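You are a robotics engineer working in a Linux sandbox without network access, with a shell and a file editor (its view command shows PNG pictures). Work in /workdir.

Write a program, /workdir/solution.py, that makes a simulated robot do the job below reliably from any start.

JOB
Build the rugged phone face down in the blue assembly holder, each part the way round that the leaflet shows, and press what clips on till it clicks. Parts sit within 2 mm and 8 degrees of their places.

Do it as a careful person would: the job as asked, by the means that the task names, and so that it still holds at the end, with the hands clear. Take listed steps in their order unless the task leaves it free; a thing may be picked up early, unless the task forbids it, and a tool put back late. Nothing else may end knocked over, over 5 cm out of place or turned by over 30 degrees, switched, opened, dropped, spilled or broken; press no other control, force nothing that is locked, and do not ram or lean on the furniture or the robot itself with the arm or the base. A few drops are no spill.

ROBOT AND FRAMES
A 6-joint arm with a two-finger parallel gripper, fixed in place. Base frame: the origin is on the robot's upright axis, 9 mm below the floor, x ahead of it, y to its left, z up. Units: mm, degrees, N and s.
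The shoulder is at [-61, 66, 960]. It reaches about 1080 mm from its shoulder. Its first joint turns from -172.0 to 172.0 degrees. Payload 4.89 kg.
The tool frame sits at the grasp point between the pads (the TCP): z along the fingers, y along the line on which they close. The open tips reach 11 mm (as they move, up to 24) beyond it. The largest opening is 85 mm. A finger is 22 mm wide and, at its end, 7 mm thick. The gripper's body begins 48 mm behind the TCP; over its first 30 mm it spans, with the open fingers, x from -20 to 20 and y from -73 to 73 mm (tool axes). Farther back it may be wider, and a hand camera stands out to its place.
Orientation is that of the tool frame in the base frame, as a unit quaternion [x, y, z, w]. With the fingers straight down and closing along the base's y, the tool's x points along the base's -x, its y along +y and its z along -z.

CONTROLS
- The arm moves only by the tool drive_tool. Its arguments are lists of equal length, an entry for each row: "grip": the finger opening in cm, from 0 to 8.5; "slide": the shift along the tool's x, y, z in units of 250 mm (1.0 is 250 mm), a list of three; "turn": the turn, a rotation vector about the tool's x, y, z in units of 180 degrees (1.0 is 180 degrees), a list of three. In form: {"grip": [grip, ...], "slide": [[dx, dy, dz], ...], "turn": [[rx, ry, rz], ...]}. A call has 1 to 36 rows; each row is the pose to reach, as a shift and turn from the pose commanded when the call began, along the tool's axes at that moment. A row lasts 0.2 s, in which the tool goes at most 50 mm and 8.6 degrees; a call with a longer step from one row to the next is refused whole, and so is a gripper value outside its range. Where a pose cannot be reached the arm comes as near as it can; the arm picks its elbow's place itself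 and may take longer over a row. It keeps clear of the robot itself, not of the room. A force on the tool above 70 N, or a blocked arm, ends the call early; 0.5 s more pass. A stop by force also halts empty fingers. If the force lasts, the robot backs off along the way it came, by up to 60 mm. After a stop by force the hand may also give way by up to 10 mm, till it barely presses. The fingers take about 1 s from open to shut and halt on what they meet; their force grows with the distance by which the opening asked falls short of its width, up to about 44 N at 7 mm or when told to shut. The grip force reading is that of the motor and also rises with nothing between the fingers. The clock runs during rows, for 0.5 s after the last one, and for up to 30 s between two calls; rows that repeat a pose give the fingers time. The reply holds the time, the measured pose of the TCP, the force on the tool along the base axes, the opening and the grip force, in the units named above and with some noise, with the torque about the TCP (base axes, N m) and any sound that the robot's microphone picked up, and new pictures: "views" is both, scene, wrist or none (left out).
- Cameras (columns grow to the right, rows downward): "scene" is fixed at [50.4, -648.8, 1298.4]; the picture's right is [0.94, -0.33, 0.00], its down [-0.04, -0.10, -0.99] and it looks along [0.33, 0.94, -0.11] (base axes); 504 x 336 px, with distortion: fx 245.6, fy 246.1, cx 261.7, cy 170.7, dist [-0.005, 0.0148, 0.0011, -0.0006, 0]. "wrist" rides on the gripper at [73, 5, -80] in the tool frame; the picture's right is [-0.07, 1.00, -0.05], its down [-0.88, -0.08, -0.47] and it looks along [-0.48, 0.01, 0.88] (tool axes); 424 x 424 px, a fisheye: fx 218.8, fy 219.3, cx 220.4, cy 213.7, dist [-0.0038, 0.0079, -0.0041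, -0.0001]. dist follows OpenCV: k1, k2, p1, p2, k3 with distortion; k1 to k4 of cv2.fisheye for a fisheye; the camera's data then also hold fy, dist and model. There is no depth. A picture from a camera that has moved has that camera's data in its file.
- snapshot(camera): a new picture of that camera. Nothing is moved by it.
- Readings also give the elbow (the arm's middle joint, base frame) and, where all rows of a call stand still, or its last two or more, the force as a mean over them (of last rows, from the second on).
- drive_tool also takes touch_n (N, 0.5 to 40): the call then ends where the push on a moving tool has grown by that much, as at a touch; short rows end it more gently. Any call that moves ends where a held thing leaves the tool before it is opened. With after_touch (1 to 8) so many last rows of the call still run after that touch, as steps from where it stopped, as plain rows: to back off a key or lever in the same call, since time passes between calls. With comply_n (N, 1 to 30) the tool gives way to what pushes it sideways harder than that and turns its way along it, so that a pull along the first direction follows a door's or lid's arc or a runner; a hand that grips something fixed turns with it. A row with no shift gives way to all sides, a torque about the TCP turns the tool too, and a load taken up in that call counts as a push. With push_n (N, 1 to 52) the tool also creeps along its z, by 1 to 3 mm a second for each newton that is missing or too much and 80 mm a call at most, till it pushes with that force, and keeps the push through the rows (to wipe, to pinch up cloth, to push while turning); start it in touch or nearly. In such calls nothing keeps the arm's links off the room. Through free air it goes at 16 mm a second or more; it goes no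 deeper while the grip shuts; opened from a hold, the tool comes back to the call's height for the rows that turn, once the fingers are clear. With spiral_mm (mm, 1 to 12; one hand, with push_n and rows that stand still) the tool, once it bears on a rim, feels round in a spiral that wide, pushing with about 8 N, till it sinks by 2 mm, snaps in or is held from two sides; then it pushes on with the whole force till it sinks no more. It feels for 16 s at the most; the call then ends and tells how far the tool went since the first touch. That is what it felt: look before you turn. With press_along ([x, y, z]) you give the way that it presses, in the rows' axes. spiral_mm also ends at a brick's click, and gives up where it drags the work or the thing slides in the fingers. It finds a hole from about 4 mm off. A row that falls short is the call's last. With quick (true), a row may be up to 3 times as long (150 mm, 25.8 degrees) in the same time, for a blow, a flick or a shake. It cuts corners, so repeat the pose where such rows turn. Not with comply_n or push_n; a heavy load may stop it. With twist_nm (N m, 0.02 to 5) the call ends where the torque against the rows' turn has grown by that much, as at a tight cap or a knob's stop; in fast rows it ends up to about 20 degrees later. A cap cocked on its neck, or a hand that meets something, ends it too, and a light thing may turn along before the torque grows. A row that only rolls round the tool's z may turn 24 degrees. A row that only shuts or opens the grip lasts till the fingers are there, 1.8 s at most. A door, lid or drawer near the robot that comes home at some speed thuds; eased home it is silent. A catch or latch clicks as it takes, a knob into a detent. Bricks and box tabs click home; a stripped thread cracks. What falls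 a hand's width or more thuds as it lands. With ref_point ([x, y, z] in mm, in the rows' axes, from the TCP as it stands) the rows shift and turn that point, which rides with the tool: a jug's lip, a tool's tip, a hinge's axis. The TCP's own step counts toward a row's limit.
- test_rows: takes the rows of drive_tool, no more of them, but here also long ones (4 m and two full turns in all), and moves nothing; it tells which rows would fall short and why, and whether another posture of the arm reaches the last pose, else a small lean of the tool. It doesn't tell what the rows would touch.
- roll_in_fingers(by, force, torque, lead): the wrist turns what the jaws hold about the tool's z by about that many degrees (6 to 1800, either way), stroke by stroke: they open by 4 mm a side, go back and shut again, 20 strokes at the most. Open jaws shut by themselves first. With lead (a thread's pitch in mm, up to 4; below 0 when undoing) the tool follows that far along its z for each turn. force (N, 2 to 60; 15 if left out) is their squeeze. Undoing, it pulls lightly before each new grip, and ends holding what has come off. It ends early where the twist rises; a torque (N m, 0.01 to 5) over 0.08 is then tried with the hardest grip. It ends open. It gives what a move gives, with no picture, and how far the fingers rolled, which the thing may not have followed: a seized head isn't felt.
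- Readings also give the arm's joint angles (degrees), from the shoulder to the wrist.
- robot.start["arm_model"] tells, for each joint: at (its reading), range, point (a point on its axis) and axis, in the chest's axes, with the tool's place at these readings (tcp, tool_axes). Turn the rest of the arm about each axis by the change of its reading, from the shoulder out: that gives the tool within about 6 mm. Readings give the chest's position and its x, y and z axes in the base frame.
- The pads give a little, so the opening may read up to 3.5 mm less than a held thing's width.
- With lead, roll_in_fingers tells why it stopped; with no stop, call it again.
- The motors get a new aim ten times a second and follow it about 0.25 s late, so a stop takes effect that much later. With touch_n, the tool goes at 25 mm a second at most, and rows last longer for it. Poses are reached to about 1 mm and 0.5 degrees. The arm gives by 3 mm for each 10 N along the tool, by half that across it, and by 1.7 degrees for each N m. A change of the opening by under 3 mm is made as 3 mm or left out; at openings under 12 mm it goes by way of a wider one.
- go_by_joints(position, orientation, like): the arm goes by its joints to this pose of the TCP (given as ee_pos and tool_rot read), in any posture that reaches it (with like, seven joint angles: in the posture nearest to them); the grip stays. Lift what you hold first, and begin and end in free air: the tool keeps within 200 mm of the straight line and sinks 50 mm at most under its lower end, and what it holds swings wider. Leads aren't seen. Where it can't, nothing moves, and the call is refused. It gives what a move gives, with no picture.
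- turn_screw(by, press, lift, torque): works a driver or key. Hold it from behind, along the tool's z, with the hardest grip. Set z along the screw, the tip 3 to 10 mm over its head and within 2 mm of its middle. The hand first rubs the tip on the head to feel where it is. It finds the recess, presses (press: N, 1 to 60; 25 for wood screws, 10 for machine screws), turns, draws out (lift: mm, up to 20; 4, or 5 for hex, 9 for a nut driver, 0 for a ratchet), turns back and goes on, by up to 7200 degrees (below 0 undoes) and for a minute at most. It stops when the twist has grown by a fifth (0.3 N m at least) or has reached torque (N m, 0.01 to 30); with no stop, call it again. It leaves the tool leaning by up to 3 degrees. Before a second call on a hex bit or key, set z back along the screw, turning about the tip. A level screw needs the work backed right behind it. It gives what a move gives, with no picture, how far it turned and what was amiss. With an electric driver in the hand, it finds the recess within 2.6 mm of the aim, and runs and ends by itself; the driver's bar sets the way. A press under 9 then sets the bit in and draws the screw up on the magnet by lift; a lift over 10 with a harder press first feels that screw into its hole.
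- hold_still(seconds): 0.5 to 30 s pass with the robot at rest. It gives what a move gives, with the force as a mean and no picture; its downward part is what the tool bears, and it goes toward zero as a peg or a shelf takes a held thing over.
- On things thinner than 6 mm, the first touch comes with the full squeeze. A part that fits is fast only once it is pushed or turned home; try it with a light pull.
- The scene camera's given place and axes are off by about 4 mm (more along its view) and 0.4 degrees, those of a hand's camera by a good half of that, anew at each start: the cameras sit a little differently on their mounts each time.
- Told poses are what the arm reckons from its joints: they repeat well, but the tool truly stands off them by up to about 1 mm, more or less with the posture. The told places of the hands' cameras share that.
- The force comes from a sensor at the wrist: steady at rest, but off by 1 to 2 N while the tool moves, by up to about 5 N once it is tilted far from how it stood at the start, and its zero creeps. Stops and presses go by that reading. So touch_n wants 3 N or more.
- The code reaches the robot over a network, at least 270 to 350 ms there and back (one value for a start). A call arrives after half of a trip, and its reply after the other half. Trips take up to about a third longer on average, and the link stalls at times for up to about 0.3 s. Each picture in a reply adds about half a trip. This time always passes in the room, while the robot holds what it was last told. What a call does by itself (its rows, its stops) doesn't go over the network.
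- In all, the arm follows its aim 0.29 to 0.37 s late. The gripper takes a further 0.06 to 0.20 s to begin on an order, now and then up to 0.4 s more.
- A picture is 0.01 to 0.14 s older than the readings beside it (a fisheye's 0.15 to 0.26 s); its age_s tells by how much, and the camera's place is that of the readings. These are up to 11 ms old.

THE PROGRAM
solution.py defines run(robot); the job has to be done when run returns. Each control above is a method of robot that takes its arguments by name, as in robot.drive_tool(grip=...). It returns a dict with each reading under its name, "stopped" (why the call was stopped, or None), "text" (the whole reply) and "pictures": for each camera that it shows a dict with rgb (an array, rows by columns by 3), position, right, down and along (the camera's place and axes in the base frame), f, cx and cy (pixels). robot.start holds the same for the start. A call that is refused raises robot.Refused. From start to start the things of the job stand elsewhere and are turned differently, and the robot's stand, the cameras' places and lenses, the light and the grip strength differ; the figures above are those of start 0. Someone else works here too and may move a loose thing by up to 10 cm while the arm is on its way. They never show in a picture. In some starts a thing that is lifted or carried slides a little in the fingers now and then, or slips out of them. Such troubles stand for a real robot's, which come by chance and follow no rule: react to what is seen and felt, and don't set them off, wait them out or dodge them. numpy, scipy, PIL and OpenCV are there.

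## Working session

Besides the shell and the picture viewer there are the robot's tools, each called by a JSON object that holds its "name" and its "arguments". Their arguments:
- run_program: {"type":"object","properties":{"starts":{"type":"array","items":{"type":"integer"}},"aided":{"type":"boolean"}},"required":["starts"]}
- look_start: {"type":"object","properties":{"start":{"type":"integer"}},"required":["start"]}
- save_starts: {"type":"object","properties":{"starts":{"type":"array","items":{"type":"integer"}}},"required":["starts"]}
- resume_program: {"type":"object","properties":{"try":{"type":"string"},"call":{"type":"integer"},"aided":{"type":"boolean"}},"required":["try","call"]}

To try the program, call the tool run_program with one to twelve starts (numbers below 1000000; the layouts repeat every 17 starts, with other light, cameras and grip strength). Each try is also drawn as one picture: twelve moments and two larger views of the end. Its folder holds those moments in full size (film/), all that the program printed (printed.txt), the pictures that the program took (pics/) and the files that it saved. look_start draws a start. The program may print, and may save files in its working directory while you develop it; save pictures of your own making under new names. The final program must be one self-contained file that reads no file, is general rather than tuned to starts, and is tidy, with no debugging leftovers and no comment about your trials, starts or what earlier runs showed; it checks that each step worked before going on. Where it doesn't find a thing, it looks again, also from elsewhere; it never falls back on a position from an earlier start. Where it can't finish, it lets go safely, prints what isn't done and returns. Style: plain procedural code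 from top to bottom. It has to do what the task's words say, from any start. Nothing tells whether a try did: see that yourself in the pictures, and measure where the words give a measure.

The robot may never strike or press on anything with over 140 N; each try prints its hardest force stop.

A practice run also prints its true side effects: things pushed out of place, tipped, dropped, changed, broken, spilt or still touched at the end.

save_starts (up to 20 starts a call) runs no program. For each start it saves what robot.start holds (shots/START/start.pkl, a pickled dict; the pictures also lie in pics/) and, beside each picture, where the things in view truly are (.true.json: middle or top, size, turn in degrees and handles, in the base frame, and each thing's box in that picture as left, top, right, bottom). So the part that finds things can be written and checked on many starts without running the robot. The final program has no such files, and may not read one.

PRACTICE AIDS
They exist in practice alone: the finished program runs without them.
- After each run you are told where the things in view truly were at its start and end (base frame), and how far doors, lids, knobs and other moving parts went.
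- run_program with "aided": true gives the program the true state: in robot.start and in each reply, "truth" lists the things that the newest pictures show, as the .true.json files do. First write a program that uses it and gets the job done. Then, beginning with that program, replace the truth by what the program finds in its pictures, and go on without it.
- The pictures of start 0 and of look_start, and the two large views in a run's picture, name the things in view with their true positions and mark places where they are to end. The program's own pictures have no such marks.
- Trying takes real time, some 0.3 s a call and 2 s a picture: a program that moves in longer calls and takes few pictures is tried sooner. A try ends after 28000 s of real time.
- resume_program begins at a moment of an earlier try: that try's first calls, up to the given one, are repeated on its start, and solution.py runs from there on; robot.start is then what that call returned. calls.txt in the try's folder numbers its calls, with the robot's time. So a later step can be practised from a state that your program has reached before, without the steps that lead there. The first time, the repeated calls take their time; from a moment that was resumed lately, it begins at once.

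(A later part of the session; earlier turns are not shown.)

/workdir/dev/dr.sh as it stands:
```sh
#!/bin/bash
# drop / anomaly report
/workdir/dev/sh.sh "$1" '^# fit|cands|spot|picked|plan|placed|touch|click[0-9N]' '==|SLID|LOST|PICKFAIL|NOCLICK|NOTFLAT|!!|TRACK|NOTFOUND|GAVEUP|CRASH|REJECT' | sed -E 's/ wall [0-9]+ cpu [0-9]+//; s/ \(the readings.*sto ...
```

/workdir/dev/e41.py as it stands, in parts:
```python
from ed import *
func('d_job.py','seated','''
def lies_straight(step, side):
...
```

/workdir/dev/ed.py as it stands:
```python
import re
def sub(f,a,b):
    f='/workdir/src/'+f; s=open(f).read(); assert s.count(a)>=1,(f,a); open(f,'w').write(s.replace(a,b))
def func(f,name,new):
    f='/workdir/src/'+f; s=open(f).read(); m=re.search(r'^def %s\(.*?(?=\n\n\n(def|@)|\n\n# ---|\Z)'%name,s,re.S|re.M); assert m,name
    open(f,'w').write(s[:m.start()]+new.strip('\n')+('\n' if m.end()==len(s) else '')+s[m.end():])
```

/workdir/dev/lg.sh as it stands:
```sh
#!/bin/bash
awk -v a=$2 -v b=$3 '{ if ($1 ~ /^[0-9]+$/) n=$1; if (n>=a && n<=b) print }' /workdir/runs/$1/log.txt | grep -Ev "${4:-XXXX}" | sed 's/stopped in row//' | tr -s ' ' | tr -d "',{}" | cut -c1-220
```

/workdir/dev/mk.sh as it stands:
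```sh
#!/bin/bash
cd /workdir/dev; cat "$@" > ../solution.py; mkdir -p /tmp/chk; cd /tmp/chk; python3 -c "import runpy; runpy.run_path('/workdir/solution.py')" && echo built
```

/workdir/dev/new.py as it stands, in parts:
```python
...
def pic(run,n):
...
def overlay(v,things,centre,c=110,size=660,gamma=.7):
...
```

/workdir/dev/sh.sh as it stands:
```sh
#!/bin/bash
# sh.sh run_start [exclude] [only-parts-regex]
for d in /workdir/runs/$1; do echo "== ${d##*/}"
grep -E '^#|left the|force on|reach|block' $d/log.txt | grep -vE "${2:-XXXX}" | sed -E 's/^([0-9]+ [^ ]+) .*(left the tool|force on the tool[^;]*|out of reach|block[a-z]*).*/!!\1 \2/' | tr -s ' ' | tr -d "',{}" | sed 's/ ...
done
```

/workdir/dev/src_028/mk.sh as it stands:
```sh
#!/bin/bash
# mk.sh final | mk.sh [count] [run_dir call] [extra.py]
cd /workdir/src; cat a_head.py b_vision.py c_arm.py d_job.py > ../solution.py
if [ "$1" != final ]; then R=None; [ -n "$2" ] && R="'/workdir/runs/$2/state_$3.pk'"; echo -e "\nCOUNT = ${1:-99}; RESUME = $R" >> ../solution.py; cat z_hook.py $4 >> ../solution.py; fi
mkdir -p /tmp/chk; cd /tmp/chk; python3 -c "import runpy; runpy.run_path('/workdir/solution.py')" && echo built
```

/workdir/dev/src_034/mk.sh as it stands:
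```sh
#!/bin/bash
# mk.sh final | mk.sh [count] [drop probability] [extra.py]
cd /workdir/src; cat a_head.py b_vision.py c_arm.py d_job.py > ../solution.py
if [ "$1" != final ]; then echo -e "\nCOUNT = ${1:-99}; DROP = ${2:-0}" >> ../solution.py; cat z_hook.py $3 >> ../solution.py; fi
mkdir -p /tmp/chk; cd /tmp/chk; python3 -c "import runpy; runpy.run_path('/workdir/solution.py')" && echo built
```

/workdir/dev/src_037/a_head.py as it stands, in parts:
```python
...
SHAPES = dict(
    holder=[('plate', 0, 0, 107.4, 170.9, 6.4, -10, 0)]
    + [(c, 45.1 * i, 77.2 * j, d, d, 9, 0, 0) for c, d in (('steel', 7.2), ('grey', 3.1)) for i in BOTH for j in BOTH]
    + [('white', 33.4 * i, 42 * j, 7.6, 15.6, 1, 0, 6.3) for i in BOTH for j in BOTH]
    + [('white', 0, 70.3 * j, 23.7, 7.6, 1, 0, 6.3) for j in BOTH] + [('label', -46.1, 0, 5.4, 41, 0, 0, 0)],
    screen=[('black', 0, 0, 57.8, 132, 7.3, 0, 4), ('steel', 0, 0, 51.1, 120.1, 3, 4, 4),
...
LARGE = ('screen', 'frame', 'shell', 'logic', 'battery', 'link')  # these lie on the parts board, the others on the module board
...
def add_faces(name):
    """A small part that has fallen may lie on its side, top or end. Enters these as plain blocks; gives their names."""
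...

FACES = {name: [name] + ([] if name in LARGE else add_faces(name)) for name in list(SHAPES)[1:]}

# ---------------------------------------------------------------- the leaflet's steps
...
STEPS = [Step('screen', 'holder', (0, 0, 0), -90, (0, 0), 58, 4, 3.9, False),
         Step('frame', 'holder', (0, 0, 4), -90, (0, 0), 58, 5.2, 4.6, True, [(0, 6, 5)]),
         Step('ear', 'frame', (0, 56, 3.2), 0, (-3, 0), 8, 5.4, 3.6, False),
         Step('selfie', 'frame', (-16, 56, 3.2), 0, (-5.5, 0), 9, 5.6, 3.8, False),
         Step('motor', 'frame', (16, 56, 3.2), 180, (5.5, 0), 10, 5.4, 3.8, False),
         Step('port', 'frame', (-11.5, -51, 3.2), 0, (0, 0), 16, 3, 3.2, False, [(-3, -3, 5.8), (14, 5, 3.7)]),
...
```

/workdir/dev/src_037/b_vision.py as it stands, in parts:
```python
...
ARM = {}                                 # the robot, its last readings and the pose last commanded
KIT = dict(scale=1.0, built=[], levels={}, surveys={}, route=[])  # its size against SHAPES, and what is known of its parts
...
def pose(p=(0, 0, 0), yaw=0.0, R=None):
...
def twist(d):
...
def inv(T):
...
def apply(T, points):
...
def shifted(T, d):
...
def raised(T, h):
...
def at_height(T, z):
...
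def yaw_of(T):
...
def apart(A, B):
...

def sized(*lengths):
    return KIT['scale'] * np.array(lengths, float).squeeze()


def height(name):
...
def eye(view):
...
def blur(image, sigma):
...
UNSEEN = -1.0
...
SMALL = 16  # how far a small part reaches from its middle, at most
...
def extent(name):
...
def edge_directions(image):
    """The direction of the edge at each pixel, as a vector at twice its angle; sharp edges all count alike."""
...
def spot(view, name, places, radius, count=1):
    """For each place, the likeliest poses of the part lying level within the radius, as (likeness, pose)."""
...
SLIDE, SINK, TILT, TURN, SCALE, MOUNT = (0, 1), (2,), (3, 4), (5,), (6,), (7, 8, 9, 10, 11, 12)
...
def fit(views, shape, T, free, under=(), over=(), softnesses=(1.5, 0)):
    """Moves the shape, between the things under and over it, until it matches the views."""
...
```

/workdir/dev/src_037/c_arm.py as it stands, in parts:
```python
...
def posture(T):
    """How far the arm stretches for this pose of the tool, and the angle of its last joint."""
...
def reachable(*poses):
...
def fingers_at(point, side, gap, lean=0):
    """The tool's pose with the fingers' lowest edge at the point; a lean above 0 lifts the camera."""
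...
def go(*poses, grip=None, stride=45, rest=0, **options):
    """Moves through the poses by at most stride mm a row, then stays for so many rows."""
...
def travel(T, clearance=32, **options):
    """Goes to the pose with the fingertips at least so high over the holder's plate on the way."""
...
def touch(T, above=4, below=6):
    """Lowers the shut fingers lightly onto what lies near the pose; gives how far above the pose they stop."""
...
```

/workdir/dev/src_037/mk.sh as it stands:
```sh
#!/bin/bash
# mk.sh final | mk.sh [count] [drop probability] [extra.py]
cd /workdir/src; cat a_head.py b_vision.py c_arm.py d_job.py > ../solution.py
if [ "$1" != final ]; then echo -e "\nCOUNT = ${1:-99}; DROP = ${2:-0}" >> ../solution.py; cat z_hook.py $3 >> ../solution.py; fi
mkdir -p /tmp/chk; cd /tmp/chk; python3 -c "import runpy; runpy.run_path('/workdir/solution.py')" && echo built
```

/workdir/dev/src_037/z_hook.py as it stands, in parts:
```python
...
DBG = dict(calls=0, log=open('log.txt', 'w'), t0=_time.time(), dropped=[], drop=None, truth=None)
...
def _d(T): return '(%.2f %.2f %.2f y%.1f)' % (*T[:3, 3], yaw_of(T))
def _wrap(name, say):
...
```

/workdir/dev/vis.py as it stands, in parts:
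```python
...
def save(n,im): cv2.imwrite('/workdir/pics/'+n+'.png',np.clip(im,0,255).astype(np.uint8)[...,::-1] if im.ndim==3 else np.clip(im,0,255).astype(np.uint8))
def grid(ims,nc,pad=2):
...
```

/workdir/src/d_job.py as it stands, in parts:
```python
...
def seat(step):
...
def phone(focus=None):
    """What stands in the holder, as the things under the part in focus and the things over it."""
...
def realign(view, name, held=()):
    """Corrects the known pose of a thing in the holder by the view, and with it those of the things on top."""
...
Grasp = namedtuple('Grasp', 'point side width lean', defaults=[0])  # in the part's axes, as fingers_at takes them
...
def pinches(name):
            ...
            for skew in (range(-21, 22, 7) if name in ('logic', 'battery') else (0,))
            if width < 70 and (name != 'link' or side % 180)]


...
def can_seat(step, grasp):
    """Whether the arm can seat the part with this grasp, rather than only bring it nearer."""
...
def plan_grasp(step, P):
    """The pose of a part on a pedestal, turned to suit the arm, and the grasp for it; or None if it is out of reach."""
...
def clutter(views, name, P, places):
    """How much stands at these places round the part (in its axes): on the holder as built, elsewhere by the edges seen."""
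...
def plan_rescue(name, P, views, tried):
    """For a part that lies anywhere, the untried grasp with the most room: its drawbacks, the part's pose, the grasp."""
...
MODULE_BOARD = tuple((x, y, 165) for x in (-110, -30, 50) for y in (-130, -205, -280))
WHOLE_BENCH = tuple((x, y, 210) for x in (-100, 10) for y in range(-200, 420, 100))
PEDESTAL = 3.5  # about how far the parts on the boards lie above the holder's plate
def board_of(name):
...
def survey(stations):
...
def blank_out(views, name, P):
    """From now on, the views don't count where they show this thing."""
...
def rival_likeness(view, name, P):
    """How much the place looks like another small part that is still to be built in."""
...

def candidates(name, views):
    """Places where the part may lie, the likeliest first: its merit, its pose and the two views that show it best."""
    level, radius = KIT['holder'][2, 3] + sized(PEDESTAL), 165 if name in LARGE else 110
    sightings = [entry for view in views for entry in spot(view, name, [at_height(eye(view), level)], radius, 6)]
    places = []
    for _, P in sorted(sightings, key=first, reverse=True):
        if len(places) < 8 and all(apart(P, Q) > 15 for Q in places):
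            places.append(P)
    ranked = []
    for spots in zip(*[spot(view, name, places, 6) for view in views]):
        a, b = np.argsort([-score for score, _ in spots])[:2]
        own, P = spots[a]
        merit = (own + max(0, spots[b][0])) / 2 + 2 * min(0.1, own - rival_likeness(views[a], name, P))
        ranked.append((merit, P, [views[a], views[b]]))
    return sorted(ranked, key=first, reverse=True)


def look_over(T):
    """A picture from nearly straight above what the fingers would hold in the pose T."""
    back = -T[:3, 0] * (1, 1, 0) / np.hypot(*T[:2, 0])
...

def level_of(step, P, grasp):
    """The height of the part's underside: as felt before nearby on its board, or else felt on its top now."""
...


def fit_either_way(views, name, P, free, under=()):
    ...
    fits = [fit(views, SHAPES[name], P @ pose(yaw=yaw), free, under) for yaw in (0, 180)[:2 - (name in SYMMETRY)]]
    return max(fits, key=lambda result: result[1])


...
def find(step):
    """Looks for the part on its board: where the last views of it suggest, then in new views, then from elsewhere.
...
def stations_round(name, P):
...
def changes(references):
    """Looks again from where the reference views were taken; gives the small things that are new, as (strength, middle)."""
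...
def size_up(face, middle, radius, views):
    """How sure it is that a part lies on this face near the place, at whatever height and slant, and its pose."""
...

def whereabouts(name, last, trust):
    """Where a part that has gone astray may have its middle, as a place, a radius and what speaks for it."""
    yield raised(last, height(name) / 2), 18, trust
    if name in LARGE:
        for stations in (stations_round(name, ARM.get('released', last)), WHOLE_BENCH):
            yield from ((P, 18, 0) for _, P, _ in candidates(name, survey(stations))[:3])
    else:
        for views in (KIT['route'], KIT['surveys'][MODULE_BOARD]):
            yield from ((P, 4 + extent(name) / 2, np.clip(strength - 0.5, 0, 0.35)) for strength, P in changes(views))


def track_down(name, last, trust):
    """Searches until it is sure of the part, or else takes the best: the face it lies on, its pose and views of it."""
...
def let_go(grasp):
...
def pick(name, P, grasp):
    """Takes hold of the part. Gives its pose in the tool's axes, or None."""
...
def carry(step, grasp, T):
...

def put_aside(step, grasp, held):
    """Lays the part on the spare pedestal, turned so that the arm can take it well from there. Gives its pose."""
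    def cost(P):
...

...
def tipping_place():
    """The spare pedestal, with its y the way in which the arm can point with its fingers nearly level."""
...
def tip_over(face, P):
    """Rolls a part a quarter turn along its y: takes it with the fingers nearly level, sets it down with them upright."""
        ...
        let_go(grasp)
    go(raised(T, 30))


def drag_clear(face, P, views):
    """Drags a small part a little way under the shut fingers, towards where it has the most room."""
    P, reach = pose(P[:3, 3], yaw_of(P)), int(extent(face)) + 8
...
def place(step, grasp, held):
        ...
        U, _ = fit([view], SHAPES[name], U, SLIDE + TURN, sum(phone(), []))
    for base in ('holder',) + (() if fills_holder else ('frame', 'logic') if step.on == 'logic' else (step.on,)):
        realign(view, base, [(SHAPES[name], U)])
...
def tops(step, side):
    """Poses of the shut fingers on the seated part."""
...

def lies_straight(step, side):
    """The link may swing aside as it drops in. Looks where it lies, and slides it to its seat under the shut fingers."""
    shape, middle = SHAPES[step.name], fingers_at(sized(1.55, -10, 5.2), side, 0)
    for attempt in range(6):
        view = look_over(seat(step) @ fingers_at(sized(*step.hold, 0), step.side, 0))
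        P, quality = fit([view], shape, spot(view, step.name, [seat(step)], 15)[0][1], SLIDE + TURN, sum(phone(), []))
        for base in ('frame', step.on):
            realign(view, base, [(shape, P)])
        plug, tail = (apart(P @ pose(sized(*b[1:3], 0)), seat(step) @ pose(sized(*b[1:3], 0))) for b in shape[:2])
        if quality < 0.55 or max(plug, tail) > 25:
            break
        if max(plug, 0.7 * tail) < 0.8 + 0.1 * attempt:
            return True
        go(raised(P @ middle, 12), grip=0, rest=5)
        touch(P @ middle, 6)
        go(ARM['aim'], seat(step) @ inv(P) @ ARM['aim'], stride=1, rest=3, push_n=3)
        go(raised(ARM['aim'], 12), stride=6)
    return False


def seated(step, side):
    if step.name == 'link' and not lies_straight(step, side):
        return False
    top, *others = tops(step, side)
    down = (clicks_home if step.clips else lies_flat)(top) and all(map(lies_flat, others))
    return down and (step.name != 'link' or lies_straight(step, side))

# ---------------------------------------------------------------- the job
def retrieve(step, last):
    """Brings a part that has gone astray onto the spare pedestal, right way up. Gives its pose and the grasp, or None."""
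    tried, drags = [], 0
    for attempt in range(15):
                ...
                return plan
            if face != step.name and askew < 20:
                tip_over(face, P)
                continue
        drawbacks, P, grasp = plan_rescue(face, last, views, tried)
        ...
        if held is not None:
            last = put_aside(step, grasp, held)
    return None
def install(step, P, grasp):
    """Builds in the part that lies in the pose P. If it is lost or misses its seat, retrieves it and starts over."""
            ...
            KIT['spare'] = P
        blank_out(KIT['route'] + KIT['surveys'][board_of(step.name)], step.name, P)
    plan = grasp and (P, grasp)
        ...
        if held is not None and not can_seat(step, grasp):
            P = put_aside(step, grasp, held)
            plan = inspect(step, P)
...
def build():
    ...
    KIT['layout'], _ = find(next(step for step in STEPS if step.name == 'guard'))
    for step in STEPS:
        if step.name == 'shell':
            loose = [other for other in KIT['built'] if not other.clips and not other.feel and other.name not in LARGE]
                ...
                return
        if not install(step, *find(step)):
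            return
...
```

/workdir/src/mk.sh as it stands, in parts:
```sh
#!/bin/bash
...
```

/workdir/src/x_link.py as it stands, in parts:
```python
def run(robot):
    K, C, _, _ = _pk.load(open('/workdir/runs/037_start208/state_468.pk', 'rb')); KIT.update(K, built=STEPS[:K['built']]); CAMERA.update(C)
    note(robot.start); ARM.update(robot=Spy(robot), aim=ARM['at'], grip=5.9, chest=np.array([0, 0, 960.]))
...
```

View /workdir/pics/a.png

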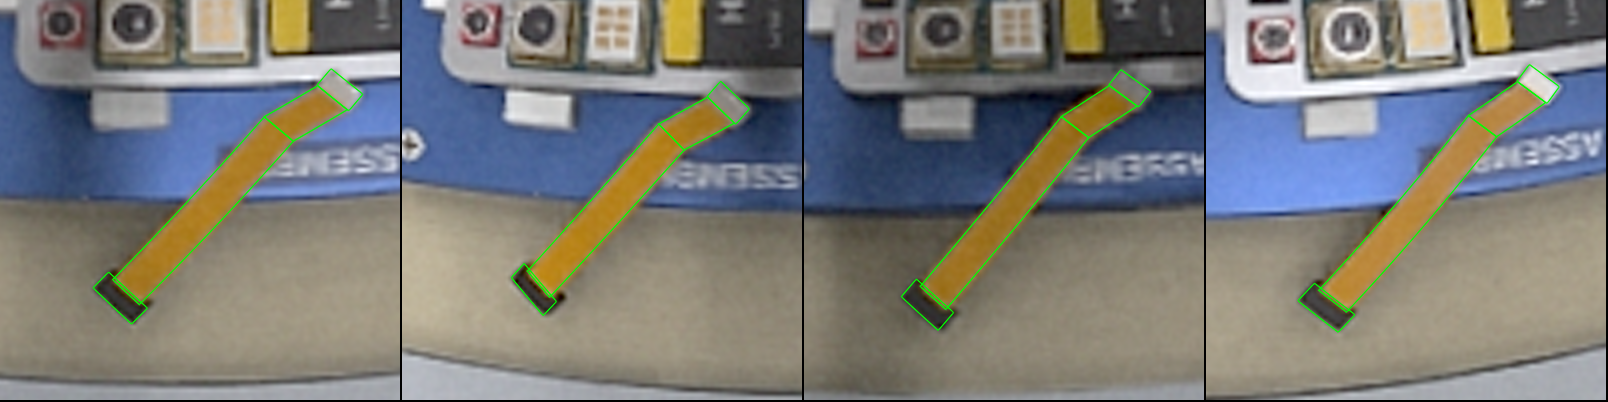

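```bash
cd /workdir/dev; python3 - <<'E'
from new import *
for a,z in ((1059,1076),(1107,1124)):
    vs=[pic('037_start206',n) for n in range(a,z,2)]; blank_out(vs,'holder',KIT['holder'])
    for m,P,_ in candidates('bumper',vs)[:6]:
        o=sorted(vs,key=lambda v:apart(eye(v),P))
        print('%.2f'%m,(P-KIT['holder'])[:2,3].round(),np.array([spot(v,'bumper',[P],6)[0][0] for v in o]))
vis.save('a',vis.grid([overlay(v,[],KIT['holder'][:3,3]+(-40,-200,0),260,520) for v in vs[3:6]],3))
E
```

```text
1.02 [ -90. -274.] [-0.9   0.32 -0.25  0.48  0.81 -0.52  0.83 -0.4   0.81]
0.98 [-100. -123.] [ 0.79  0.61  0.77  0.59  0.16 -1.   -1.    0.2  -1.  ]
0.96 [ -90. -221.] [-0.46 -0.9   0.48 -0.9  -0.32  0.68  0.78 -0.74  0.84]
0.91 [ -89. -182.] [-0.9  -0.9   0.29  0.18 -0.9   0.64  0.82  0.76 -1.  ]
0.90 [  -7. -222.] [-0.03 -0.9  -0.9  -0.9   0.64  0.6  -0.13 -0.9   0.76]
0.83 [  -7. -136.] [ 0.19 -0.9  -0.09 -0.9   0.59  0.67 -1.   -1.   -1.  ]
1.09 [ -97. -267.] [-0.9  -0.39  0.51  0.67 -0.07  0.74  0.87  0.9  -1.  ]
1.03 [  38. -180.] [-0.09 -0.63 -0.17  0.51  0.52  0.54  0.86 -1.    0.81]
0.99 [-101. -123.] [ 0.81  0.77  0.76  0.7   0.35 -1.   -1.    0.3  -1.  ]
0.95 [  50. -266.] [-0.02  0.63 -0.48  0.32  0.86 -0.9  -1.   -0.72 -0.9 ]
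0.91 [ -91. -174.] [ 0.24 -0.9   0.5  -0.9  -0.9  -0.9   0.67  0.78 -0.29]
0.63 [  50. -143.] [ 0.34 -0.02 -0.41 -0.9   0.53 -1.   -0.9  -0.9  -1.  ]
```

View /workdir/pics/a.png

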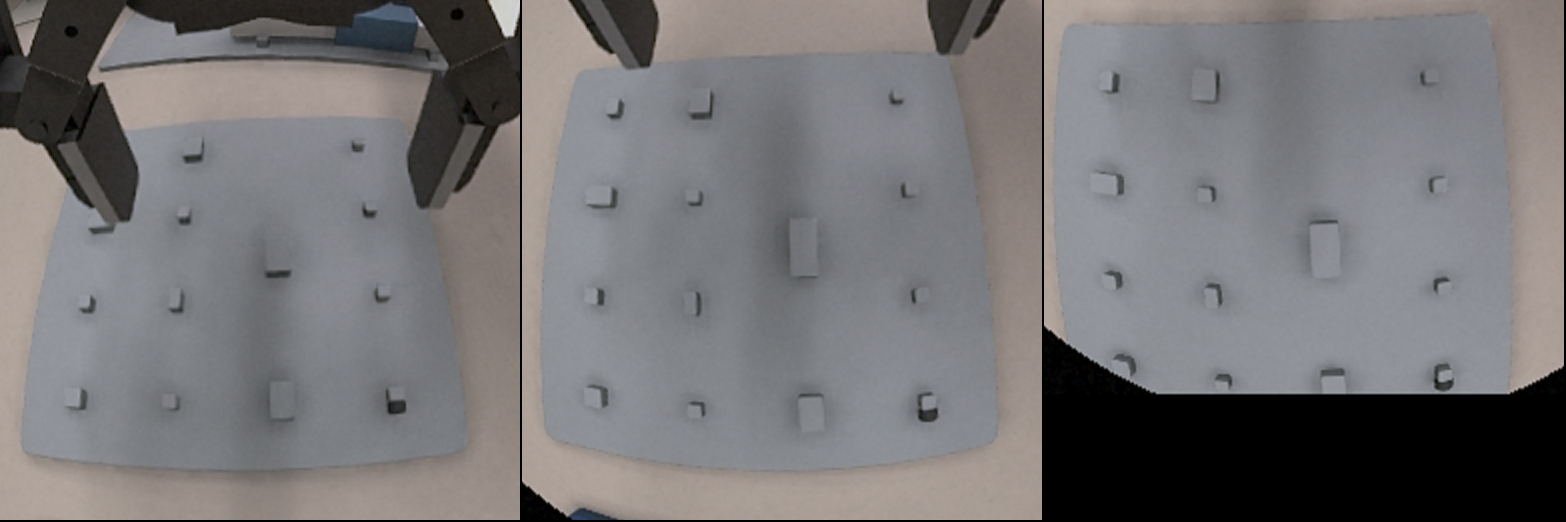

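```bash
cd /workdir/dev; cat > e42.py <<'E'
from ed import *
func('d_job.py','candidates','''
def candidates(name, views):
    """Places where the part may lie, the likeliest first: its merit, its pose and the two views that show it best."""
    level, radius = KIT['holder'][2, 3] + sized(PEDESTAL), 165 if large(name) else 110
    sightings = [(score - (apart(eye(view), P) / radius) ** 2 / 12, P)
                 for view in views for score, P in spot(view, name, [at_height(eye(view), level)], radius, 6)]
    places = []
    for _, P in sorted(sightings, key=first, reverse=True):
        if len(places) < 8 and all(apart(P, Q) > 15 for Q in places):
            places.append(P)
    ranked = []
    for place, *spots in zip(places, *[spot(view, name, places, 6) for view in views]):
        nearest = np.argsort([apart(eye(view), place) + 1e3 * (score == UNSEEN) for view, (score, _) in zip(views, spots)])
        a, b = sorted(nearest[:4], key=lambda k: -spots[k][0])[:2]
        own, P = spots[a]
        merit = (own + max(0, spots[b][0])) / 2 + 2 * min(0.1, own - rival_likeness(views[a], name, P))
        ranked.append((merit, P, [views[a], views[b]]))
    return sorted(ranked, key=first, reverse=True)
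''')
sub('a_head.py','''FACES = {name: [name] + ([] if name in LARGE else add_faces(name)) for name in list(SHAPES)[1:]}
''','''def large(face):
    return face.split()[0] in LARGE


FACES = {name: [name] + ([] if large(name) else add_faces(name)) for name in list(SHAPES)[1:]}
FACES['link'].append('link upside down')
SHAPES['link upside down'] = [(colour, x, -y, w, h, r, 5.2 - z1, 5.2 - z0, *np.negative(slant))
                              for colour, x, y, w, h, r, z0, z1, *slant in SHAPES['link']]
''')
import re
f='/workdir/src/d_job.py'; s=open(f).read()
s=re.sub(r'([\w.]+) not in LARGE',r'not large(\1)',s); s=re.sub(r'([\w.]+) in LARGE',r'large(\1)',s); open(f,'w').write(s)
sub('d_job.py',"(name != 'link' or side % 180)","('link' not in name or side % 180)")
sub('d_job.py',"low = -3 if large(name) and name != 'link' else","low = -3 if large(name) and 'link' not in name else")
func('d_job.py','whereabouts','''
def whereabouts(name, last, trust):
    """Where a part that has gone astray may have its middle, as a place, a radius and what speaks for it."""
    yield raised(last, height(name) / 2), 18, trust
    if not large(name):
        for views in (KIT['route'], KIT['surveys'][MODULE_BOARD], KIT['outset']):
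            yield from ((P, 4 + extent(name) / 2, np.clip(strength - 0.5, 0, 0.35)) for strength, P in changes(views))
    for stations in (stations_round(name, ARM.get('released', last)) if large(name) else MODULE_BOARD, WHOLE_BENCH):
        views = survey(stations)
        ranked = sorted((entry for face in FACES[name][:1 + large(name)] for entry in candidates(face, views)), key=first)
        yield from ((P, 18 if large(name) else 10, 0) for merit, P, _ in ranked[:-4:-1] if merit > 0.3)
''')
func('d_job.py','lies_straight','''
def lies_straight(step, side):
    """The link may swing aside as it drops in. Looks where it lies, and slides it to its seat under the shut fingers."""
    shape, middle = SHAPES[step.name], fingers_at(sized(1.55, -10, 5.2), side, 0)
    for attempt in range(7):
        view = look_at_seat(step)
        rough = spot(view, step.name, [seat(step)], 15)[0][1]
        P, quality = max((fit([view], shape, rough @ pose((0, along, 0)), SLIDE + TURN, sum(phone(), []))
                          for along in range(-6, 7, 2)), key=second)
        for base in ('frame', step.on):
            realign(view, base, [(shape, P)])
        plug, tail = (apart(P @ end, seat(step) @ end) for end in (pose(sized(*block[1:3], 0)) for block in shape[:2]))
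        if quality < 0.58 or max(plug, tail) > 25:
            break
        if max(plug, 0.7 * tail) < 0.9 + 0.1 * attempt:
            return True
        go(raised(P @ middle, 14), grip=0, rest=5)
        touch(P @ middle, 8)
        go(ARM['aim'], seat(step) @ inv(P) @ ARM['aim'], stride=1, rest=3, push_n=3)
        go(raised(ARM['aim'], 12), stride=6)
    return False
''')
func('d_job.py','seated','''
def seated(step, side):
    if step.name == 'link' and not lies_straight(step, side):
        return False
    top, *others = tops(step, side)
    return (clicks_home if step.clips else lies_flat)(top) and all(map(lies_flat, others))
''')
sub('a_head.py','''def sized(''','''def second(entry):
    return entry[1]


def sized(''')
sub('d_job.py',"return max(fits, key=lambda result: result[1])","return max(fits, key=second)")
sub('d_job.py','''def level_of(''','''def look_at_seat(step):
    return look_over(seat(step) @ fingers_at((0, 28, 0), -90, 0))


def level_of(''')
sub('d_job.py',"""(() if fills_holder else ('frame', 'logic') if step.on == 'logic' else (step.on,)):""","""(() if fills_holder else ('frame',) if step.on == 'logic' else (step.on,)):""")
sub('d_job.py',"""        if not install(step, *find(step)):""","""        if step.on == 'logic':  # this board has play in its bay, and fingers that hold a part will hide it
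            view = look_at_seat(step._replace(at=(0, 0, 0)))
            realign(view, 'frame')
            realign(view, 'logic')
        if not install(step, *find(step)):""")
sub('d_job.py',"""    for step in STEPS:
        if step.name == 'shell':""","""    KIT['outset'] = KIT['surveys'][MODULE_BOARD]
    for step in STEPS:
        if step.name == 'shell':""")
sub('d_job.py',"blank_out(KIT['route'] + KIT['surveys'][board_of(step.name)], step.name, P)","blank_out(KIT['route'] + KIT['outset'] + KIT['surveys'][board_of(step.name)], step.name, P)")
func('d_job.py','put_aside','''
def put_aside(step, face, grasp, held):
    """Lays the part on the spare pedestal, turned so that the arm can take it well from there. Gives its pose."""
    def cost(P):
        T, plan = P @ inv(held), plan_grasp(step, P)
        return (not reachable(T, raised(T, 30)), not (plan and can_seat(step, plan[1])),
                abs((yaw_of(inv(KIT['spare']) @ P) + 90) % 180 - 90) + abs(posture(T)[1] - posture(ARM['aim'])[1]) / 6)

    ways = [KIT['spare'] @ pose(yaw=yaw) for yaw in range(-18, 19, 6)] if face in LARGE else [tipping_place()]
    P = min((U @ pose(yaw=yaw) for U in ways for yaw in (0, 180 * (face != 'link upside down'))), key=cost)
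    if carry(step, grasp, raised(P @ inv(held), 10)):
        go(raised(P @ inv(held), -2), stride=1, touch_n=3)
    let_go(grasp)
    return P
''')
sub('d_job.py',"last = put_aside(step, grasp, held)","last = put_aside(step, face, grasp, held)")
sub('d_job.py',"P = put_aside(step, grasp, held)","P = put_aside(step, step.name, grasp, held)")
sub('d_job.py','''def drag_clear(''','''def topple(face, P):
    """Turns the link over: stands it on its white end, leaning past upright, and lets it topple. Gives where it falls."""
    x, y, width = sized(*SHAPES[face][0][1:4])
    grasp = Grasp((x, y + 5, 0), 90, width, 62)
    held = pick(face, P, grasp)
    if held is not None:
        T = tipping_place() @ pose((0, -20, 2)) @ twist([0, 0, 0, np.radians(-118), 0, 0]) @ pose(sized(0, -36, -3)) @ inv(held)
        go(raised(ARM['aim'], 80), raised(T, 40))
        go(T, stride=5, touch_n=4)
        let_go(grasp)
        go(raised(ARM['aim'], 60), raised(tipping_place() @ fingers_at((0, 0, 0), 90, 0), 130))
    return tipping_place() @ pose((0, 16, 0))


def drag_clear(''')
sub('d_job.py','''            if face != step.name and askew < 20:
                tip_over(face, P)
                continue''','''            if face != step.name and askew < 20:
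                last = topple(face, last) if large(face) else tip_over(face, P)
                continue''')
sub('d_job.py','''    go(raised(T, 30))


def topple''','''    go(raised(T, 30))
    return tipping_place()


def topple''')
E
python3 e42.py; cd ..; cat >> src/z_hook.py <<'E'
_wrap('topple', lambda r, *a: '@%d TOPPLE' % DBG['calls'])
_wrap('lies_straight', lambda r, *a: not r and 'NOTSTRAIGHT')
_wrap('realign', lambda r, v, base, held=(): base == 'logic' and ('link' + _d(inv(seat(STEPS[13])) @ held[0][1]) if held else 'board' + _d(inv(seat(STEPS[7])) @ KIT['logic'])))
E
grep -n "LARGE" src/d_job.py; cat > dev/x2.py <<'E'
def run(robot):
    restore(robot, 5.9); step = STEPS[13]; KIT['outset'] = []
    let_go(Grasp((0, 0, 0), -90, 12))
    try: print(seated(step, -90) or install(step, seat(step), None))
    except Exception as e:
        import traceback; print('CRASH', repr(e)[:150], [(f.name, f.lineno) for f in traceback.extract_tb(e.__traceback__)][-4:])
E
dev/xs.sh 037_start208/state_468.pk dev/x2.py; cd dev; python3 - <<'E'
from new import *
vs=[pic('037_start208',n) for n in range(508,517,2)]
for f in FACES['link']:
    s,P=size_up(f,raised(seat(STEPS[13]),2.6),18,vs); print(f,s,b(P),P[2,:3])
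vs=[dict(v,edges=(edge_directions(blur(v['rgb'], 0.8)) ** 2).sum(-1)) for v in vs]
print(plan_rescue(f,P,vs,[])[::2])
E
```

```text
203:    rivals = {step.name for step in STEPS if step not in KIT['built']} - {name, *LARGE} if extent(name) < SMALL else ()
link 0.0 (692.5 356.8 749.8 y-83.1) [-0.35  0.14  0.93]
link upside down 0.6446184225360677 (700.7 353.0 752.8 y92.8) [0.03 0.05 1.  ]
(np.float64(0.2554437309348597), Grasp(point=(np.float64(1.5324986964596699), np.float64(-24.72626248568711), np.float64(0.0)), side=90, width=np.float64(11.66676426982199), lean=0))Traceback (most recent call last):
  File "/workdir/dev/e42.py", line 77, in <module>
    sub('a_head.py','''def sized(''','''def second(entry):
    ~~~^^^^^^^^^^^^^^^^^^^^^^^^^^^^^^^^^^^^^^^^^^^^^^^^^^^
        return entry[1]
        ^^^^^^^^^^^^^^^
    
    
    
    
    def sized(''')
    ^^^^^^^^^^^^^^
  File "/workdir/dev/ed.py", line 3, in sub
    f='/workdir/src/'+f; s=open(f).read(); assert s.count(a)>=1,(f,a); open(f,'w').write(s.replace(a,b))
                                                  ^^^^^^^^^^^^^
AssertionError: ('/workdir/src/a_head.py', 'def sized(')
Traceback (most recent call last):
  File "<string>", line 1, in <module>
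    import runpy; runpy.run_path('/workdir/solution.py')
                  ~~~~~~~~~~~~~~^^^^^^^^^^^^^^^^^^^^^^^^
  File "/workdir/solution.py", line 1428, in <module>
    _wrap('topple', lambda r, *a: '@%d TOPPLE' % DBG['calls'])
    ~~~~~^^^^^^^^^^^^^^^^^^^^^^^^^^^^^^^^^^^^^^^^^^^^^^^^^^^^^
  File "/workdir/solution.py", line 1353, in _wrap
    f = globals()[name]
        ~~~~~~~~~^^^^^^
KeyError: 'topple'
```

```bash
cd /workdir/dev; (echo "from ed import *"; sed -n '77,$p' e42.py | sed "1s/a_head/b_vision/") > e43.py; python3 e43.py; cd ..; dev/xs.sh 037_start208/state_468.pk dev/x2.py
```

```text
built
```

{"name": "resume_program", "arguments": {"try": "037_start208", "call": 488, "aided": true}}

```text
start 208: the program ran to its end; ended at 1886 s after 330 calls; force stops 0; side effects: none; picture: runs/043_start208/film.png
truly, at the start (base frame, mm): touch screen module middle [561.0, 670.0, 746.0], turned -86.0 degrees; logic board middle [692.0, 679.0, 745.0], turned 105.0 degrees; green port board middle [619.0, 246.0, 748.0], turned 89.0 degrees; rugged phone battery middle [701.0, 593.0, 747.0], turned -86.0 degrees; metal mid frame middle [566.0, 584.0, 746.0], turned -86.0 degrees; orange link strip middle [707.0, 508.0, 746.0], turned -86.0 degrees; orange back shell middle [571.0, 499.0, 749.0], turned -86.0 degrees; black lens guard middle [608.0, 165.0, 747.0], turned -98.0 degrees; black column foot middle [570.0, -172.0, 754.0], turned -89.0 degrees; square microscope column middle [639.0, -64.0, 755.0], turned -89.0 degrees; white focus mount middle [689.0, -170.0, 762.0], turned -89.0 degrees; stand parts board middle [690.0, -135.0, 738.0], turned -89.0 degrees
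truly, at the end (base frame, mm): logic board middle [734.0, 358.0, 749.0], turned -89.0 degrees; ear speaker middle [758.0, 359.0, 751.0], turned 91.0 degrees; ringer speaker middle [653.0, 344.0, 751.0], turned 90.0 degrees; green port board middle [653.0, 369.0, 751.0], turned -89.0 degrees; rugged phone battery middle [689.0, 359.0, 751.0], turned -89.0 degrees; metal mid frame middle [703.0, 358.0, 747.0], turned -89.0 degrees; large camera middle [742.0, 374.0, 753.0], turned -90.0 degrees; blue wide camera middle [742.0, 358.0, 753.0], turned 90.0 degrees; copper shield can middle [738.0, 343.0, 752.0], turned -90.0 degrees; white card reader middle [725.0, 374.0, 752.0], turned -90.0 degrees; orange link strip middle [701.0, 361.0, 754.0], turned 84.0 degrees; orange back shell middle [571.0, 499.0, 749.0], turned -86.0 degrees; black lens guard middle [608.0, 165.0, 747.0], turned -98.0 degrees; black rubber bumper middle [569.0, 250.0, 748.0], turned -98.0 degrees; black rubber bumper middle [561.0, 198.0, 748.0], turned -98.0 degrees; black rubber bumper middle [672.0, 235.0, 748.0], turned -84.0 degrees
False
```

```bash
cd /workdir/dev; ./dr.sh '043*' 1800;  ./lg.sh 043_start208 1 35 'fit|settle|survey|look|sz|TRACK|travel' | sed 's/retrieve.//; s/ [0-9.]* touch_n: 4//' | cut -c1-130 | head -24
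```

```text
== 043_start208
link(5.86 21.91 0 y-175.2); NOTSTRAIGHT; U.00; sz d0.67; U.00; sz d0.65; U.00; sz d0.56; U.51; sz d0.00; U.00; sz d0.63; U.00; sz d0.51; U.58; sz d0.55; @112 TRACK down(-1 -6 12) t4/172 err2; Rs90 2 -25 c0.35; @116 PICKFAIL; U.00; sz d0.65; @126 TRACK down(-1 -6 12) t3/172 err2; Rs90 2 -25 c0.44; @132 PICKFAIL; U.00; sz d0.61; @142 TRACK down(-1 0 13) t4/171 err3; Rs90 2 -41 c0.42; @148 PICKFAIL; U.00; sz d0.66; @158 TRACK down(-1 2 12) t2/172 err2; Rs90 2 -25 c0.45; @164 PICKFAIL; U.00; sz d0.63; @174 TRACK down(-1 3 12) t5/172 err2; Rs90 2 -41 c0.64; @180 PICKFAIL; U.00; sz d0.61; @190 TRACK down(-1 3 12) t7/172 err2; Rs90 2 -33 c0.69; @194 PICKFAIL; U.00; sz d0.60; @204 TRACK down(-1 2 13) t3/172 err2; Rs90 2 -25 c0.68; @210 PICKFAIL; U.00; sz d0.60; @220 TRACK down(-1 4 13) t2/172 err2; Rs90 2 -25 c0.57; @226 PICKFAIL; U.00; sz d0.60; @236 TRACK down(-1 4 12) t3/172 err2; Rs90 2 -41 c0.83; @242 PICKFAIL; U.00; sz d0.64; @252 TRACK down(-2 5 11) t4/172 err1; Rs90 2 -41 c1.16; @256 PICKFAIL; U.47; sz d0.65; @266 TRACK down(-2 5 12) t9/172 err1; Rs90 2 -25 c1.08; @270 PICKFAIL; U.46; sz d0.64; @280 TRACK down(-2 5 13) t6/172 err2; Rs90 2 -41 c1.11; @286 PICKFAIL; U.00; sz d0.66; @296 TRACK down(-2 4 11) t6/172 err1; Rs90 2 -33 c1.46; @300 PICKFAIL; U.00; sz d0.65; @310 TRACK down(-1 4 13) t5/172 err2; Rs90 2 -25 c1.29; @316 PICKFAIL; U.00; sz d0.64; @326 TRACK down(-1 2 12) t3/172 err2; Rs90 2 -41 c1.58; @330 PICKFAIL; END
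1 let_go 995.0 [720.7 360.0 779.1] F [0.24 -0.32 0.72] gap 16.0 16.1 0.1 
2 let_go 996.5 [720.8 360.2 793.4] F [-0.2 -0.4 -1.1] gap 16.0 16.1 0.1 
# link(5.86 21.91 0.00 y-175.2)
# NOTSTRAIGHT
# @24 cands 0.67(52 58 3) 0.66(-50 56 3) 0.66(-33 58 3)
# @24 cands 0.72(-3 -8 3) 0.69(-52 56 3) 0.66(41 57 3)
```

```bash
cd /workdir/dev; ./lg.sh 043_start208 113 164 'fit|settle|survey|look|sz|TRACK|travel' | sed 's/retrieve.//; s/ [0-9.]* touch_n: 4//' | cut -c1-110 | head -24; python3 - <<'E'
from new import *
ims=[]
for n in (120,122,126):
    v=pic('043_start208',n); ims.append(overlay(v,[],KIT['logic'][:3,3]+(-5,0,8),90,500))
vis.save('a',vis.grid(ims,3))
E
```

```text
114 pick [728.3 356.9 786.3] F [0.22 -0.16 0.19] gap 18.7 18.4 0.0 
115 pick [727.9 356.2 780.2] F [-0.1 0.2 1.2] gap 18.7 18.4 0.3 6: TOUCH
116 pick 1292.9 [728.0 356.0 809.7] F [0.3 0.1 0.2] gap 18.7 18.4 0.0 
# @116 PICKFAIL
# rescue s90 l0 at 2 -25 c0.44
128 pick [726.8 356.4 786.6] F [-0.37 -0.03 0.11] gap 18.7 18.4 0.0 
129 pick [727.1 356.4 779.7] F [-0.7 -0.1 1.0] gap 18.7 18.4 0.4 5: TOUCH
130 pick 1331.0 [726.8 356.3 780.5] F [-0.44 0.36 1.78] gap 5.7 5.2 0.1 
131 pick 1332.8 [726.8 356.2 780.0] F [0.11 -0.19 1.88] gap 18.7 18.8 0.0 
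132 pick 1334.6 [726.9 356.1 809.3] F [-0.2 0.2 -0.1] gap 18.7 19.2 0.1 
# @132 PICKFAIL
# rescue s90 l0 at 2 -41 c0.42
144 pick [742.8 361.2 786.9] F [0.57 -0.14 -0.28] gap 18.7 18.8 0.0 
145 pick [743.1 361.2 779.7] F [0.0 0.1 1.3] gap 18.7 18.8 0.0 6: TOUCH
146 pick 1376.4 [743.0 361.1 780.5] F [0.46 -0.56 2.2] gap 5.7 5.5 0.1 
147 pick 1378.3 [743.0 361.0 779.7] F [-0.16 0.32 1.53] gap 18.7 18.8 0.1 
148 pick 1380.0 [743.2 361.1 809.5] F [0.6 -0.6 0.4] gap 18.7 18.8 0.1 
# @148 PICKFAIL
# rescue s90 l0 at 2 -25 c0.45
160 pick [727.0 359.1 786.8] F [-0.24 0.01 -0.17] gap 18.7 18.4 0.0 
161 pick [727.4 359.3 780.4] F [-0.8 0.7 0.8] gap 18.7 18.4 0.1 5: TOUCH
162 pick 1418.3 [727.4 359.3 780.8] F [-0.4 0.66 1.02] gap 5.7 5.2 0.1 
163 pick 1420.0 [727.4 359.2 780.3] F [-0.17 0.27 1.62] gap 18.7 18.4 0.0 
164 pick 1421.7 [726.5 359.0 810.5] F [0.4 -0.1 -0.3] gap 18.7 18.4 0.0 
```

View /workdir/pics/a.png

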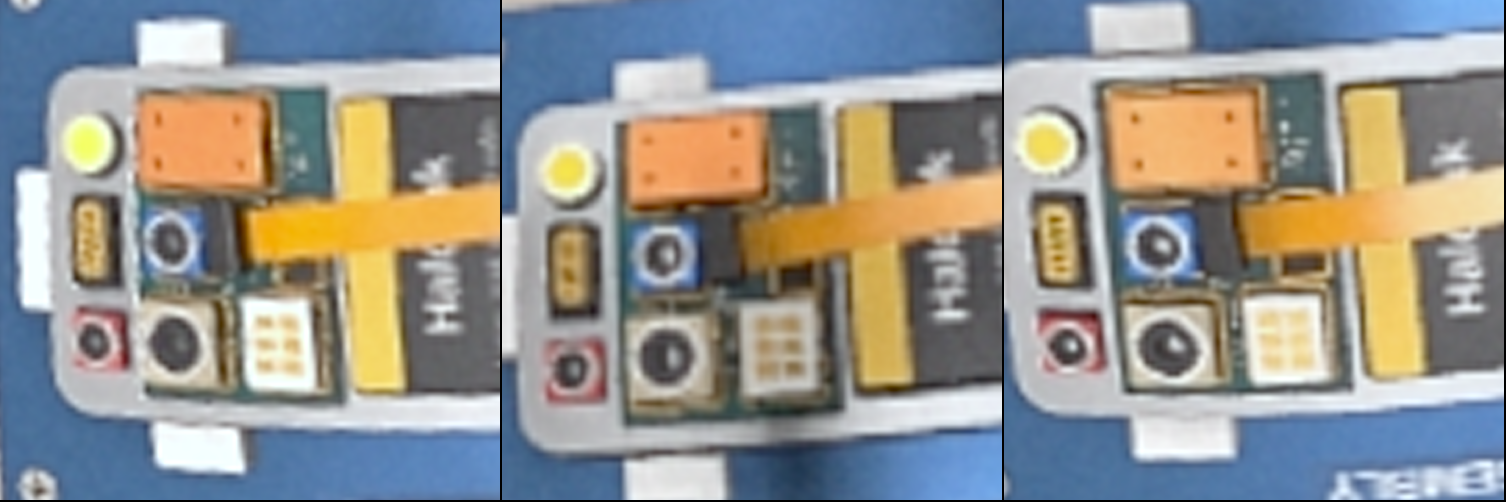

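```bash
cd /workdir/dev; cat > e44.py <<'E'
from ed import *
func('d_job.py','drag_clear','''
def drag_clear(face, P, views, tried):
    """Drags a light part under the shut fingers, in the untried way that gives it the most room. Gives where to."""
    top = apply(P, (0, 0, sized(SHAPES[face][-1][7])))
    P, reach = pose(P[:3, 3], yaw_of(P)), int(min(SMALL, extent(face))) + 8
    disc = [(x, y) for x in range(-reach, reach + 1) for y in range(-reach, reach + 1) if np.hypot(x, y) < reach]

    def drawbacks(way):
        again = sum(np.exp(-apart(P @ pose(way), Q) ** 2 / (way @ way)) for Q in tried)
        return clutter(views, face, raised(P, -4 * large(face)), disc + sized(*SHAPES[face][0][1:3]) + way[:2]) + again

    way = min(((22 if large(face) else 14) * pose(yaw=yaw)[:3, 0] for yaw in range(0, 360, 20)), key=drawbacks)
    T = min((fingers_at(top, yaw_of(P) + side, 0) for side in (0, 180)), key=lambda T: abs(posture(T)[1]))
    travel(raised(T, 30), grip=0, rest=5)
    touch(T, 15, 3)
    go(ARM['aim'], shifted(ARM['aim'], P[:3, :3] @ way), stride=2, push_n=3)
    go(raised(ARM['aim'], 30), stride=8)
    return P @ pose(0.7 * way)
''')
sub('d_job.py','''        if drawbacks > 0.06 + 0.08 * drags and not large(face):
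            last, drags = drag_clear(face, P, views), drags + 1
''','''        if drawbacks > 0.06 + 0.08 * len(drags) and (step.name == 'link' or not large(face)):
            last = drag_clear(face, P, views, drags)
            drags.append(last)
''')
sub('d_job.py',"tried, drags = [], 0","tried, drags = [], []")
E
python3 e44.py; cd ..;  dev/xs.sh 037_start208/state_468.pk dev/x2.py
```

```text
built
```

{"name": "resume_program", "arguments": {"try": "037_start208", "call": 488, "aided": true}}

```text
start 208: the program ran to its end; ended at 1785 s after 307 calls; force stops 0; side effects: none; picture: runs/044_start208/film.png
truly, at the start (base frame, mm): touch screen module middle [561.0, 670.0, 746.0], turned -86.0 degrees; logic board middle [692.0, 679.0, 745.0], turned 105.0 degrees; green port board middle [619.0, 246.0, 748.0], turned 89.0 degrees; rugged phone battery middle [701.0, 593.0, 747.0], turned -86.0 degrees; metal mid frame middle [566.0, 584.0, 746.0], turned -86.0 degrees; orange link strip middle [707.0, 508.0, 746.0], turned -86.0 degrees; orange back shell middle [571.0, 499.0, 749.0], turned -86.0 degrees; black lens guard middle [608.0, 165.0, 747.0], turned -98.0 degrees; black column foot middle [570.0, -172.0, 754.0], turned -89.0 degrees; square microscope column middle [639.0, -64.0, 755.0], turned -89.0 degrees; white focus mount middle [689.0, -170.0, 762.0], turned -89.0 degrees; stand parts board middle [690.0, -135.0, 738.0], turned -89.0 degrees
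truly, at the end (base frame, mm): touch screen module middle [703.0, 359.0, 743.0], turned -89.0 degrees; ear speaker middle [758.0, 359.0, 751.0], turned 91.0 degrees; ringer speaker middle [653.0, 344.0, 751.0], turned 91.0 degrees; green port board middle [653.0, 369.0, 751.0], turned -89.0 degrees; rugged phone battery middle [689.0, 358.0, 751.0], turned -89.0 degrees; metal mid frame middle [703.0, 359.0, 747.0], turned -89.0 degrees; blue wide camera middle [742.0, 359.0, 753.0], turned 90.0 degrees; orange back shell middle [571.0, 499.0, 749.0], turned -86.0 degrees; black lens guard middle [608.0, 165.0, 747.0], turned -98.0 degrees; black rubber bumper middle [569.0, 250.0, 748.0], turned -98.0 degrees; black rubber bumper middle [561.0, 198.0, 748.0], turned -98.0 degrees; black rubber bumper middle [554.0, 147.0, 748.0], turned -98.0 degrees; black rubber bumper middle [672.0, 235.0, 748.0], turned -84.0 degrees; module board middle [633.0, 161.0, 738.0], turned -98.0 degrees; phone parts board middle [620.0, 588.0, 741.0], turned -86.0 degrees; leaflet middle [953.0, 324.0, 856.0], turned -95.0 degrees
True
```

```bash
cd /workdir/dev; ./dr.sh '044*' 1800
```

```text
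== 044_start208
link(5.86 21.91 0 y-175.2); NOTSTRAIGHT; U.00; sz d0.66; U.00; sz d0.64; U.00; sz d0.00; U.00; sz d0.00; U.00; sz d0.64; U.35; sz d0.56; U.43; sz d0.47; @112 TRACK down(-1 -6 13) t4/172 err3; Rs90 2 -25 c0.24; @117 DRAG; U.61; sz d0.66; @127 TRACK down(1 -24 11) t18/173 err0; Rs90 2 -41 c0.21; @132 DRAG; U.00; sz d0.73; @142 TRACK down(6 -52 -1) t23/159 err1; Rs90 2 -37 c0.11; @151 ASIDE; U.60; sz d0.74; @161 TRACK down(-136 227 2) t11/174 err2; !!173 retrieve/topple out of reach; @173 TOPPLE; U.62; sz d0.77; @183 TRACK down(-160 249 1) t9/170 err2; Rs90 2 -25 c0.10; @193 ASIDE; U.60; sz d0.73; @203 TRACK down(-136 226 2) t12/174 err1; !!214 retrieve/topple out of reach; @214 TOPPLE; U.63; sz d0.76; @224 TRACK down(-161 246 0) t10/169 err2; Rs90 2 -33 c0.24; @229 DRAG; U.80; sz d0.64; @239 TRACK link(-166 252 -2) t11/1 err1; Rs90 2 41 c0.12; @243 PICKFAIL; U.79; sz d0.63; @253 TRACK link(-166 253 -2) t6/1 err1; Rs90 2 25 c0.13; @262 ASIDE; U.83; sz d0.67; @272 TRACK link(-136 225 2) t10/4 err1; link(-1.78 .28 0 y-3.1); link(-.27 .53 0 y-.3); END
```

```bash
cd /workdir/dev; grep -E '^(16[2-9]|17[0-3]) ' ../runs/044_start208/log.txt | sed 's/retrieve.//' | cut -c1-420
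```

```text
162 topple/pick/travel 1427.8  [581.9, 544.2, 795.9] F [-0.11, -1.34, 0.06] gap 18.7 19.2 0.1 
163 topple/pick 1430.0 {'touch_n': 4} [581.2, 544.2, 772.3] F [0.39, -0.81, -0.27] gap 18.7 19.2 0.1 
164 topple/pick 1432.0 {'touch_n': 4} [581.2, 544.3, 763.3] F [-0.1, -1.3, 0.0] gap 18.7 19.2 0.2 
165 topple/pick/settle 1433.7  [581.1, 544.3, 762.4] F [-0.2, -0.8, 0.2] gap 18.7 19.2 0.1 
166 topple/pick/settle 1435.4  [581.1, 544.3, 762.5] F [-0.1, -1.0, -0.4] gap 18.7 19.2 0.0 
167 topple/pick 1437.3  [581.1, 544.3, 762.5] F [-0.13, -0.95, -0.3] gap 5.7 12.4 28.0 
168 topple/pick 1438.6  [581.2, 544.3, 774.1] F [-0.4, -1.2, -0.5] gap 5.7 12.4 27.7 
169 topple 1443.3  [554.2, 614.7, 847.7] F [1.1, 4.0, -0.6] gap 5.7 12.4 28.0 
170 topple 1446.1 {'touch_n': 4} [554.1, 616.8, 807.5] F [1.2, 3.3, -0.8] gap 5.7 12.4 26.9 
171 topple/let_go 1447.9  [554.2, 616.8, 807.6] F [1.13, 3.28, -0.46] gap 16.4 16.1 0.1 
172 topple/let_go 1449.6  [554.2, 617.3, 821.8] F [0.8, 4.2, -1.0] gap 16.4 16.1 0.2 
173 topple 1450.7  [554.2, 617.3, 821.8] F [0.8, 4.1, -1.3] gap 16.4 16.1 0.0 out of reach, approached as far as the arm can: row 1 (row 1: joint 3 at its end (1 is at the shoulder); short by 30.0 mm and 0.0 degrees)
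```

```bash
cd /workdir/dev; python3 - <<'E'
from new import *
ims=[]
for n in (153,175,216,231):
    v=pic('044_start208',n); ims.append(overlay(v,[],KIT['spare'][:3,3],130,390)); print([(t['centre'],t['yaw'],t['tilt']) for t in v['truth'] if 'link' in t['name']])
vis.save('a',vis.grid(ims,4))
E
```

```text
[([566.0, 584.0, 745.0], 22.0, 174)]
[([542.0, 608.0, 742.0], -166.0, 170)]
[([541.0, 605.0, 743.0], -165.0, 169)]
[([536.0, 612.0, 742.0], 51.0, 1)]
```

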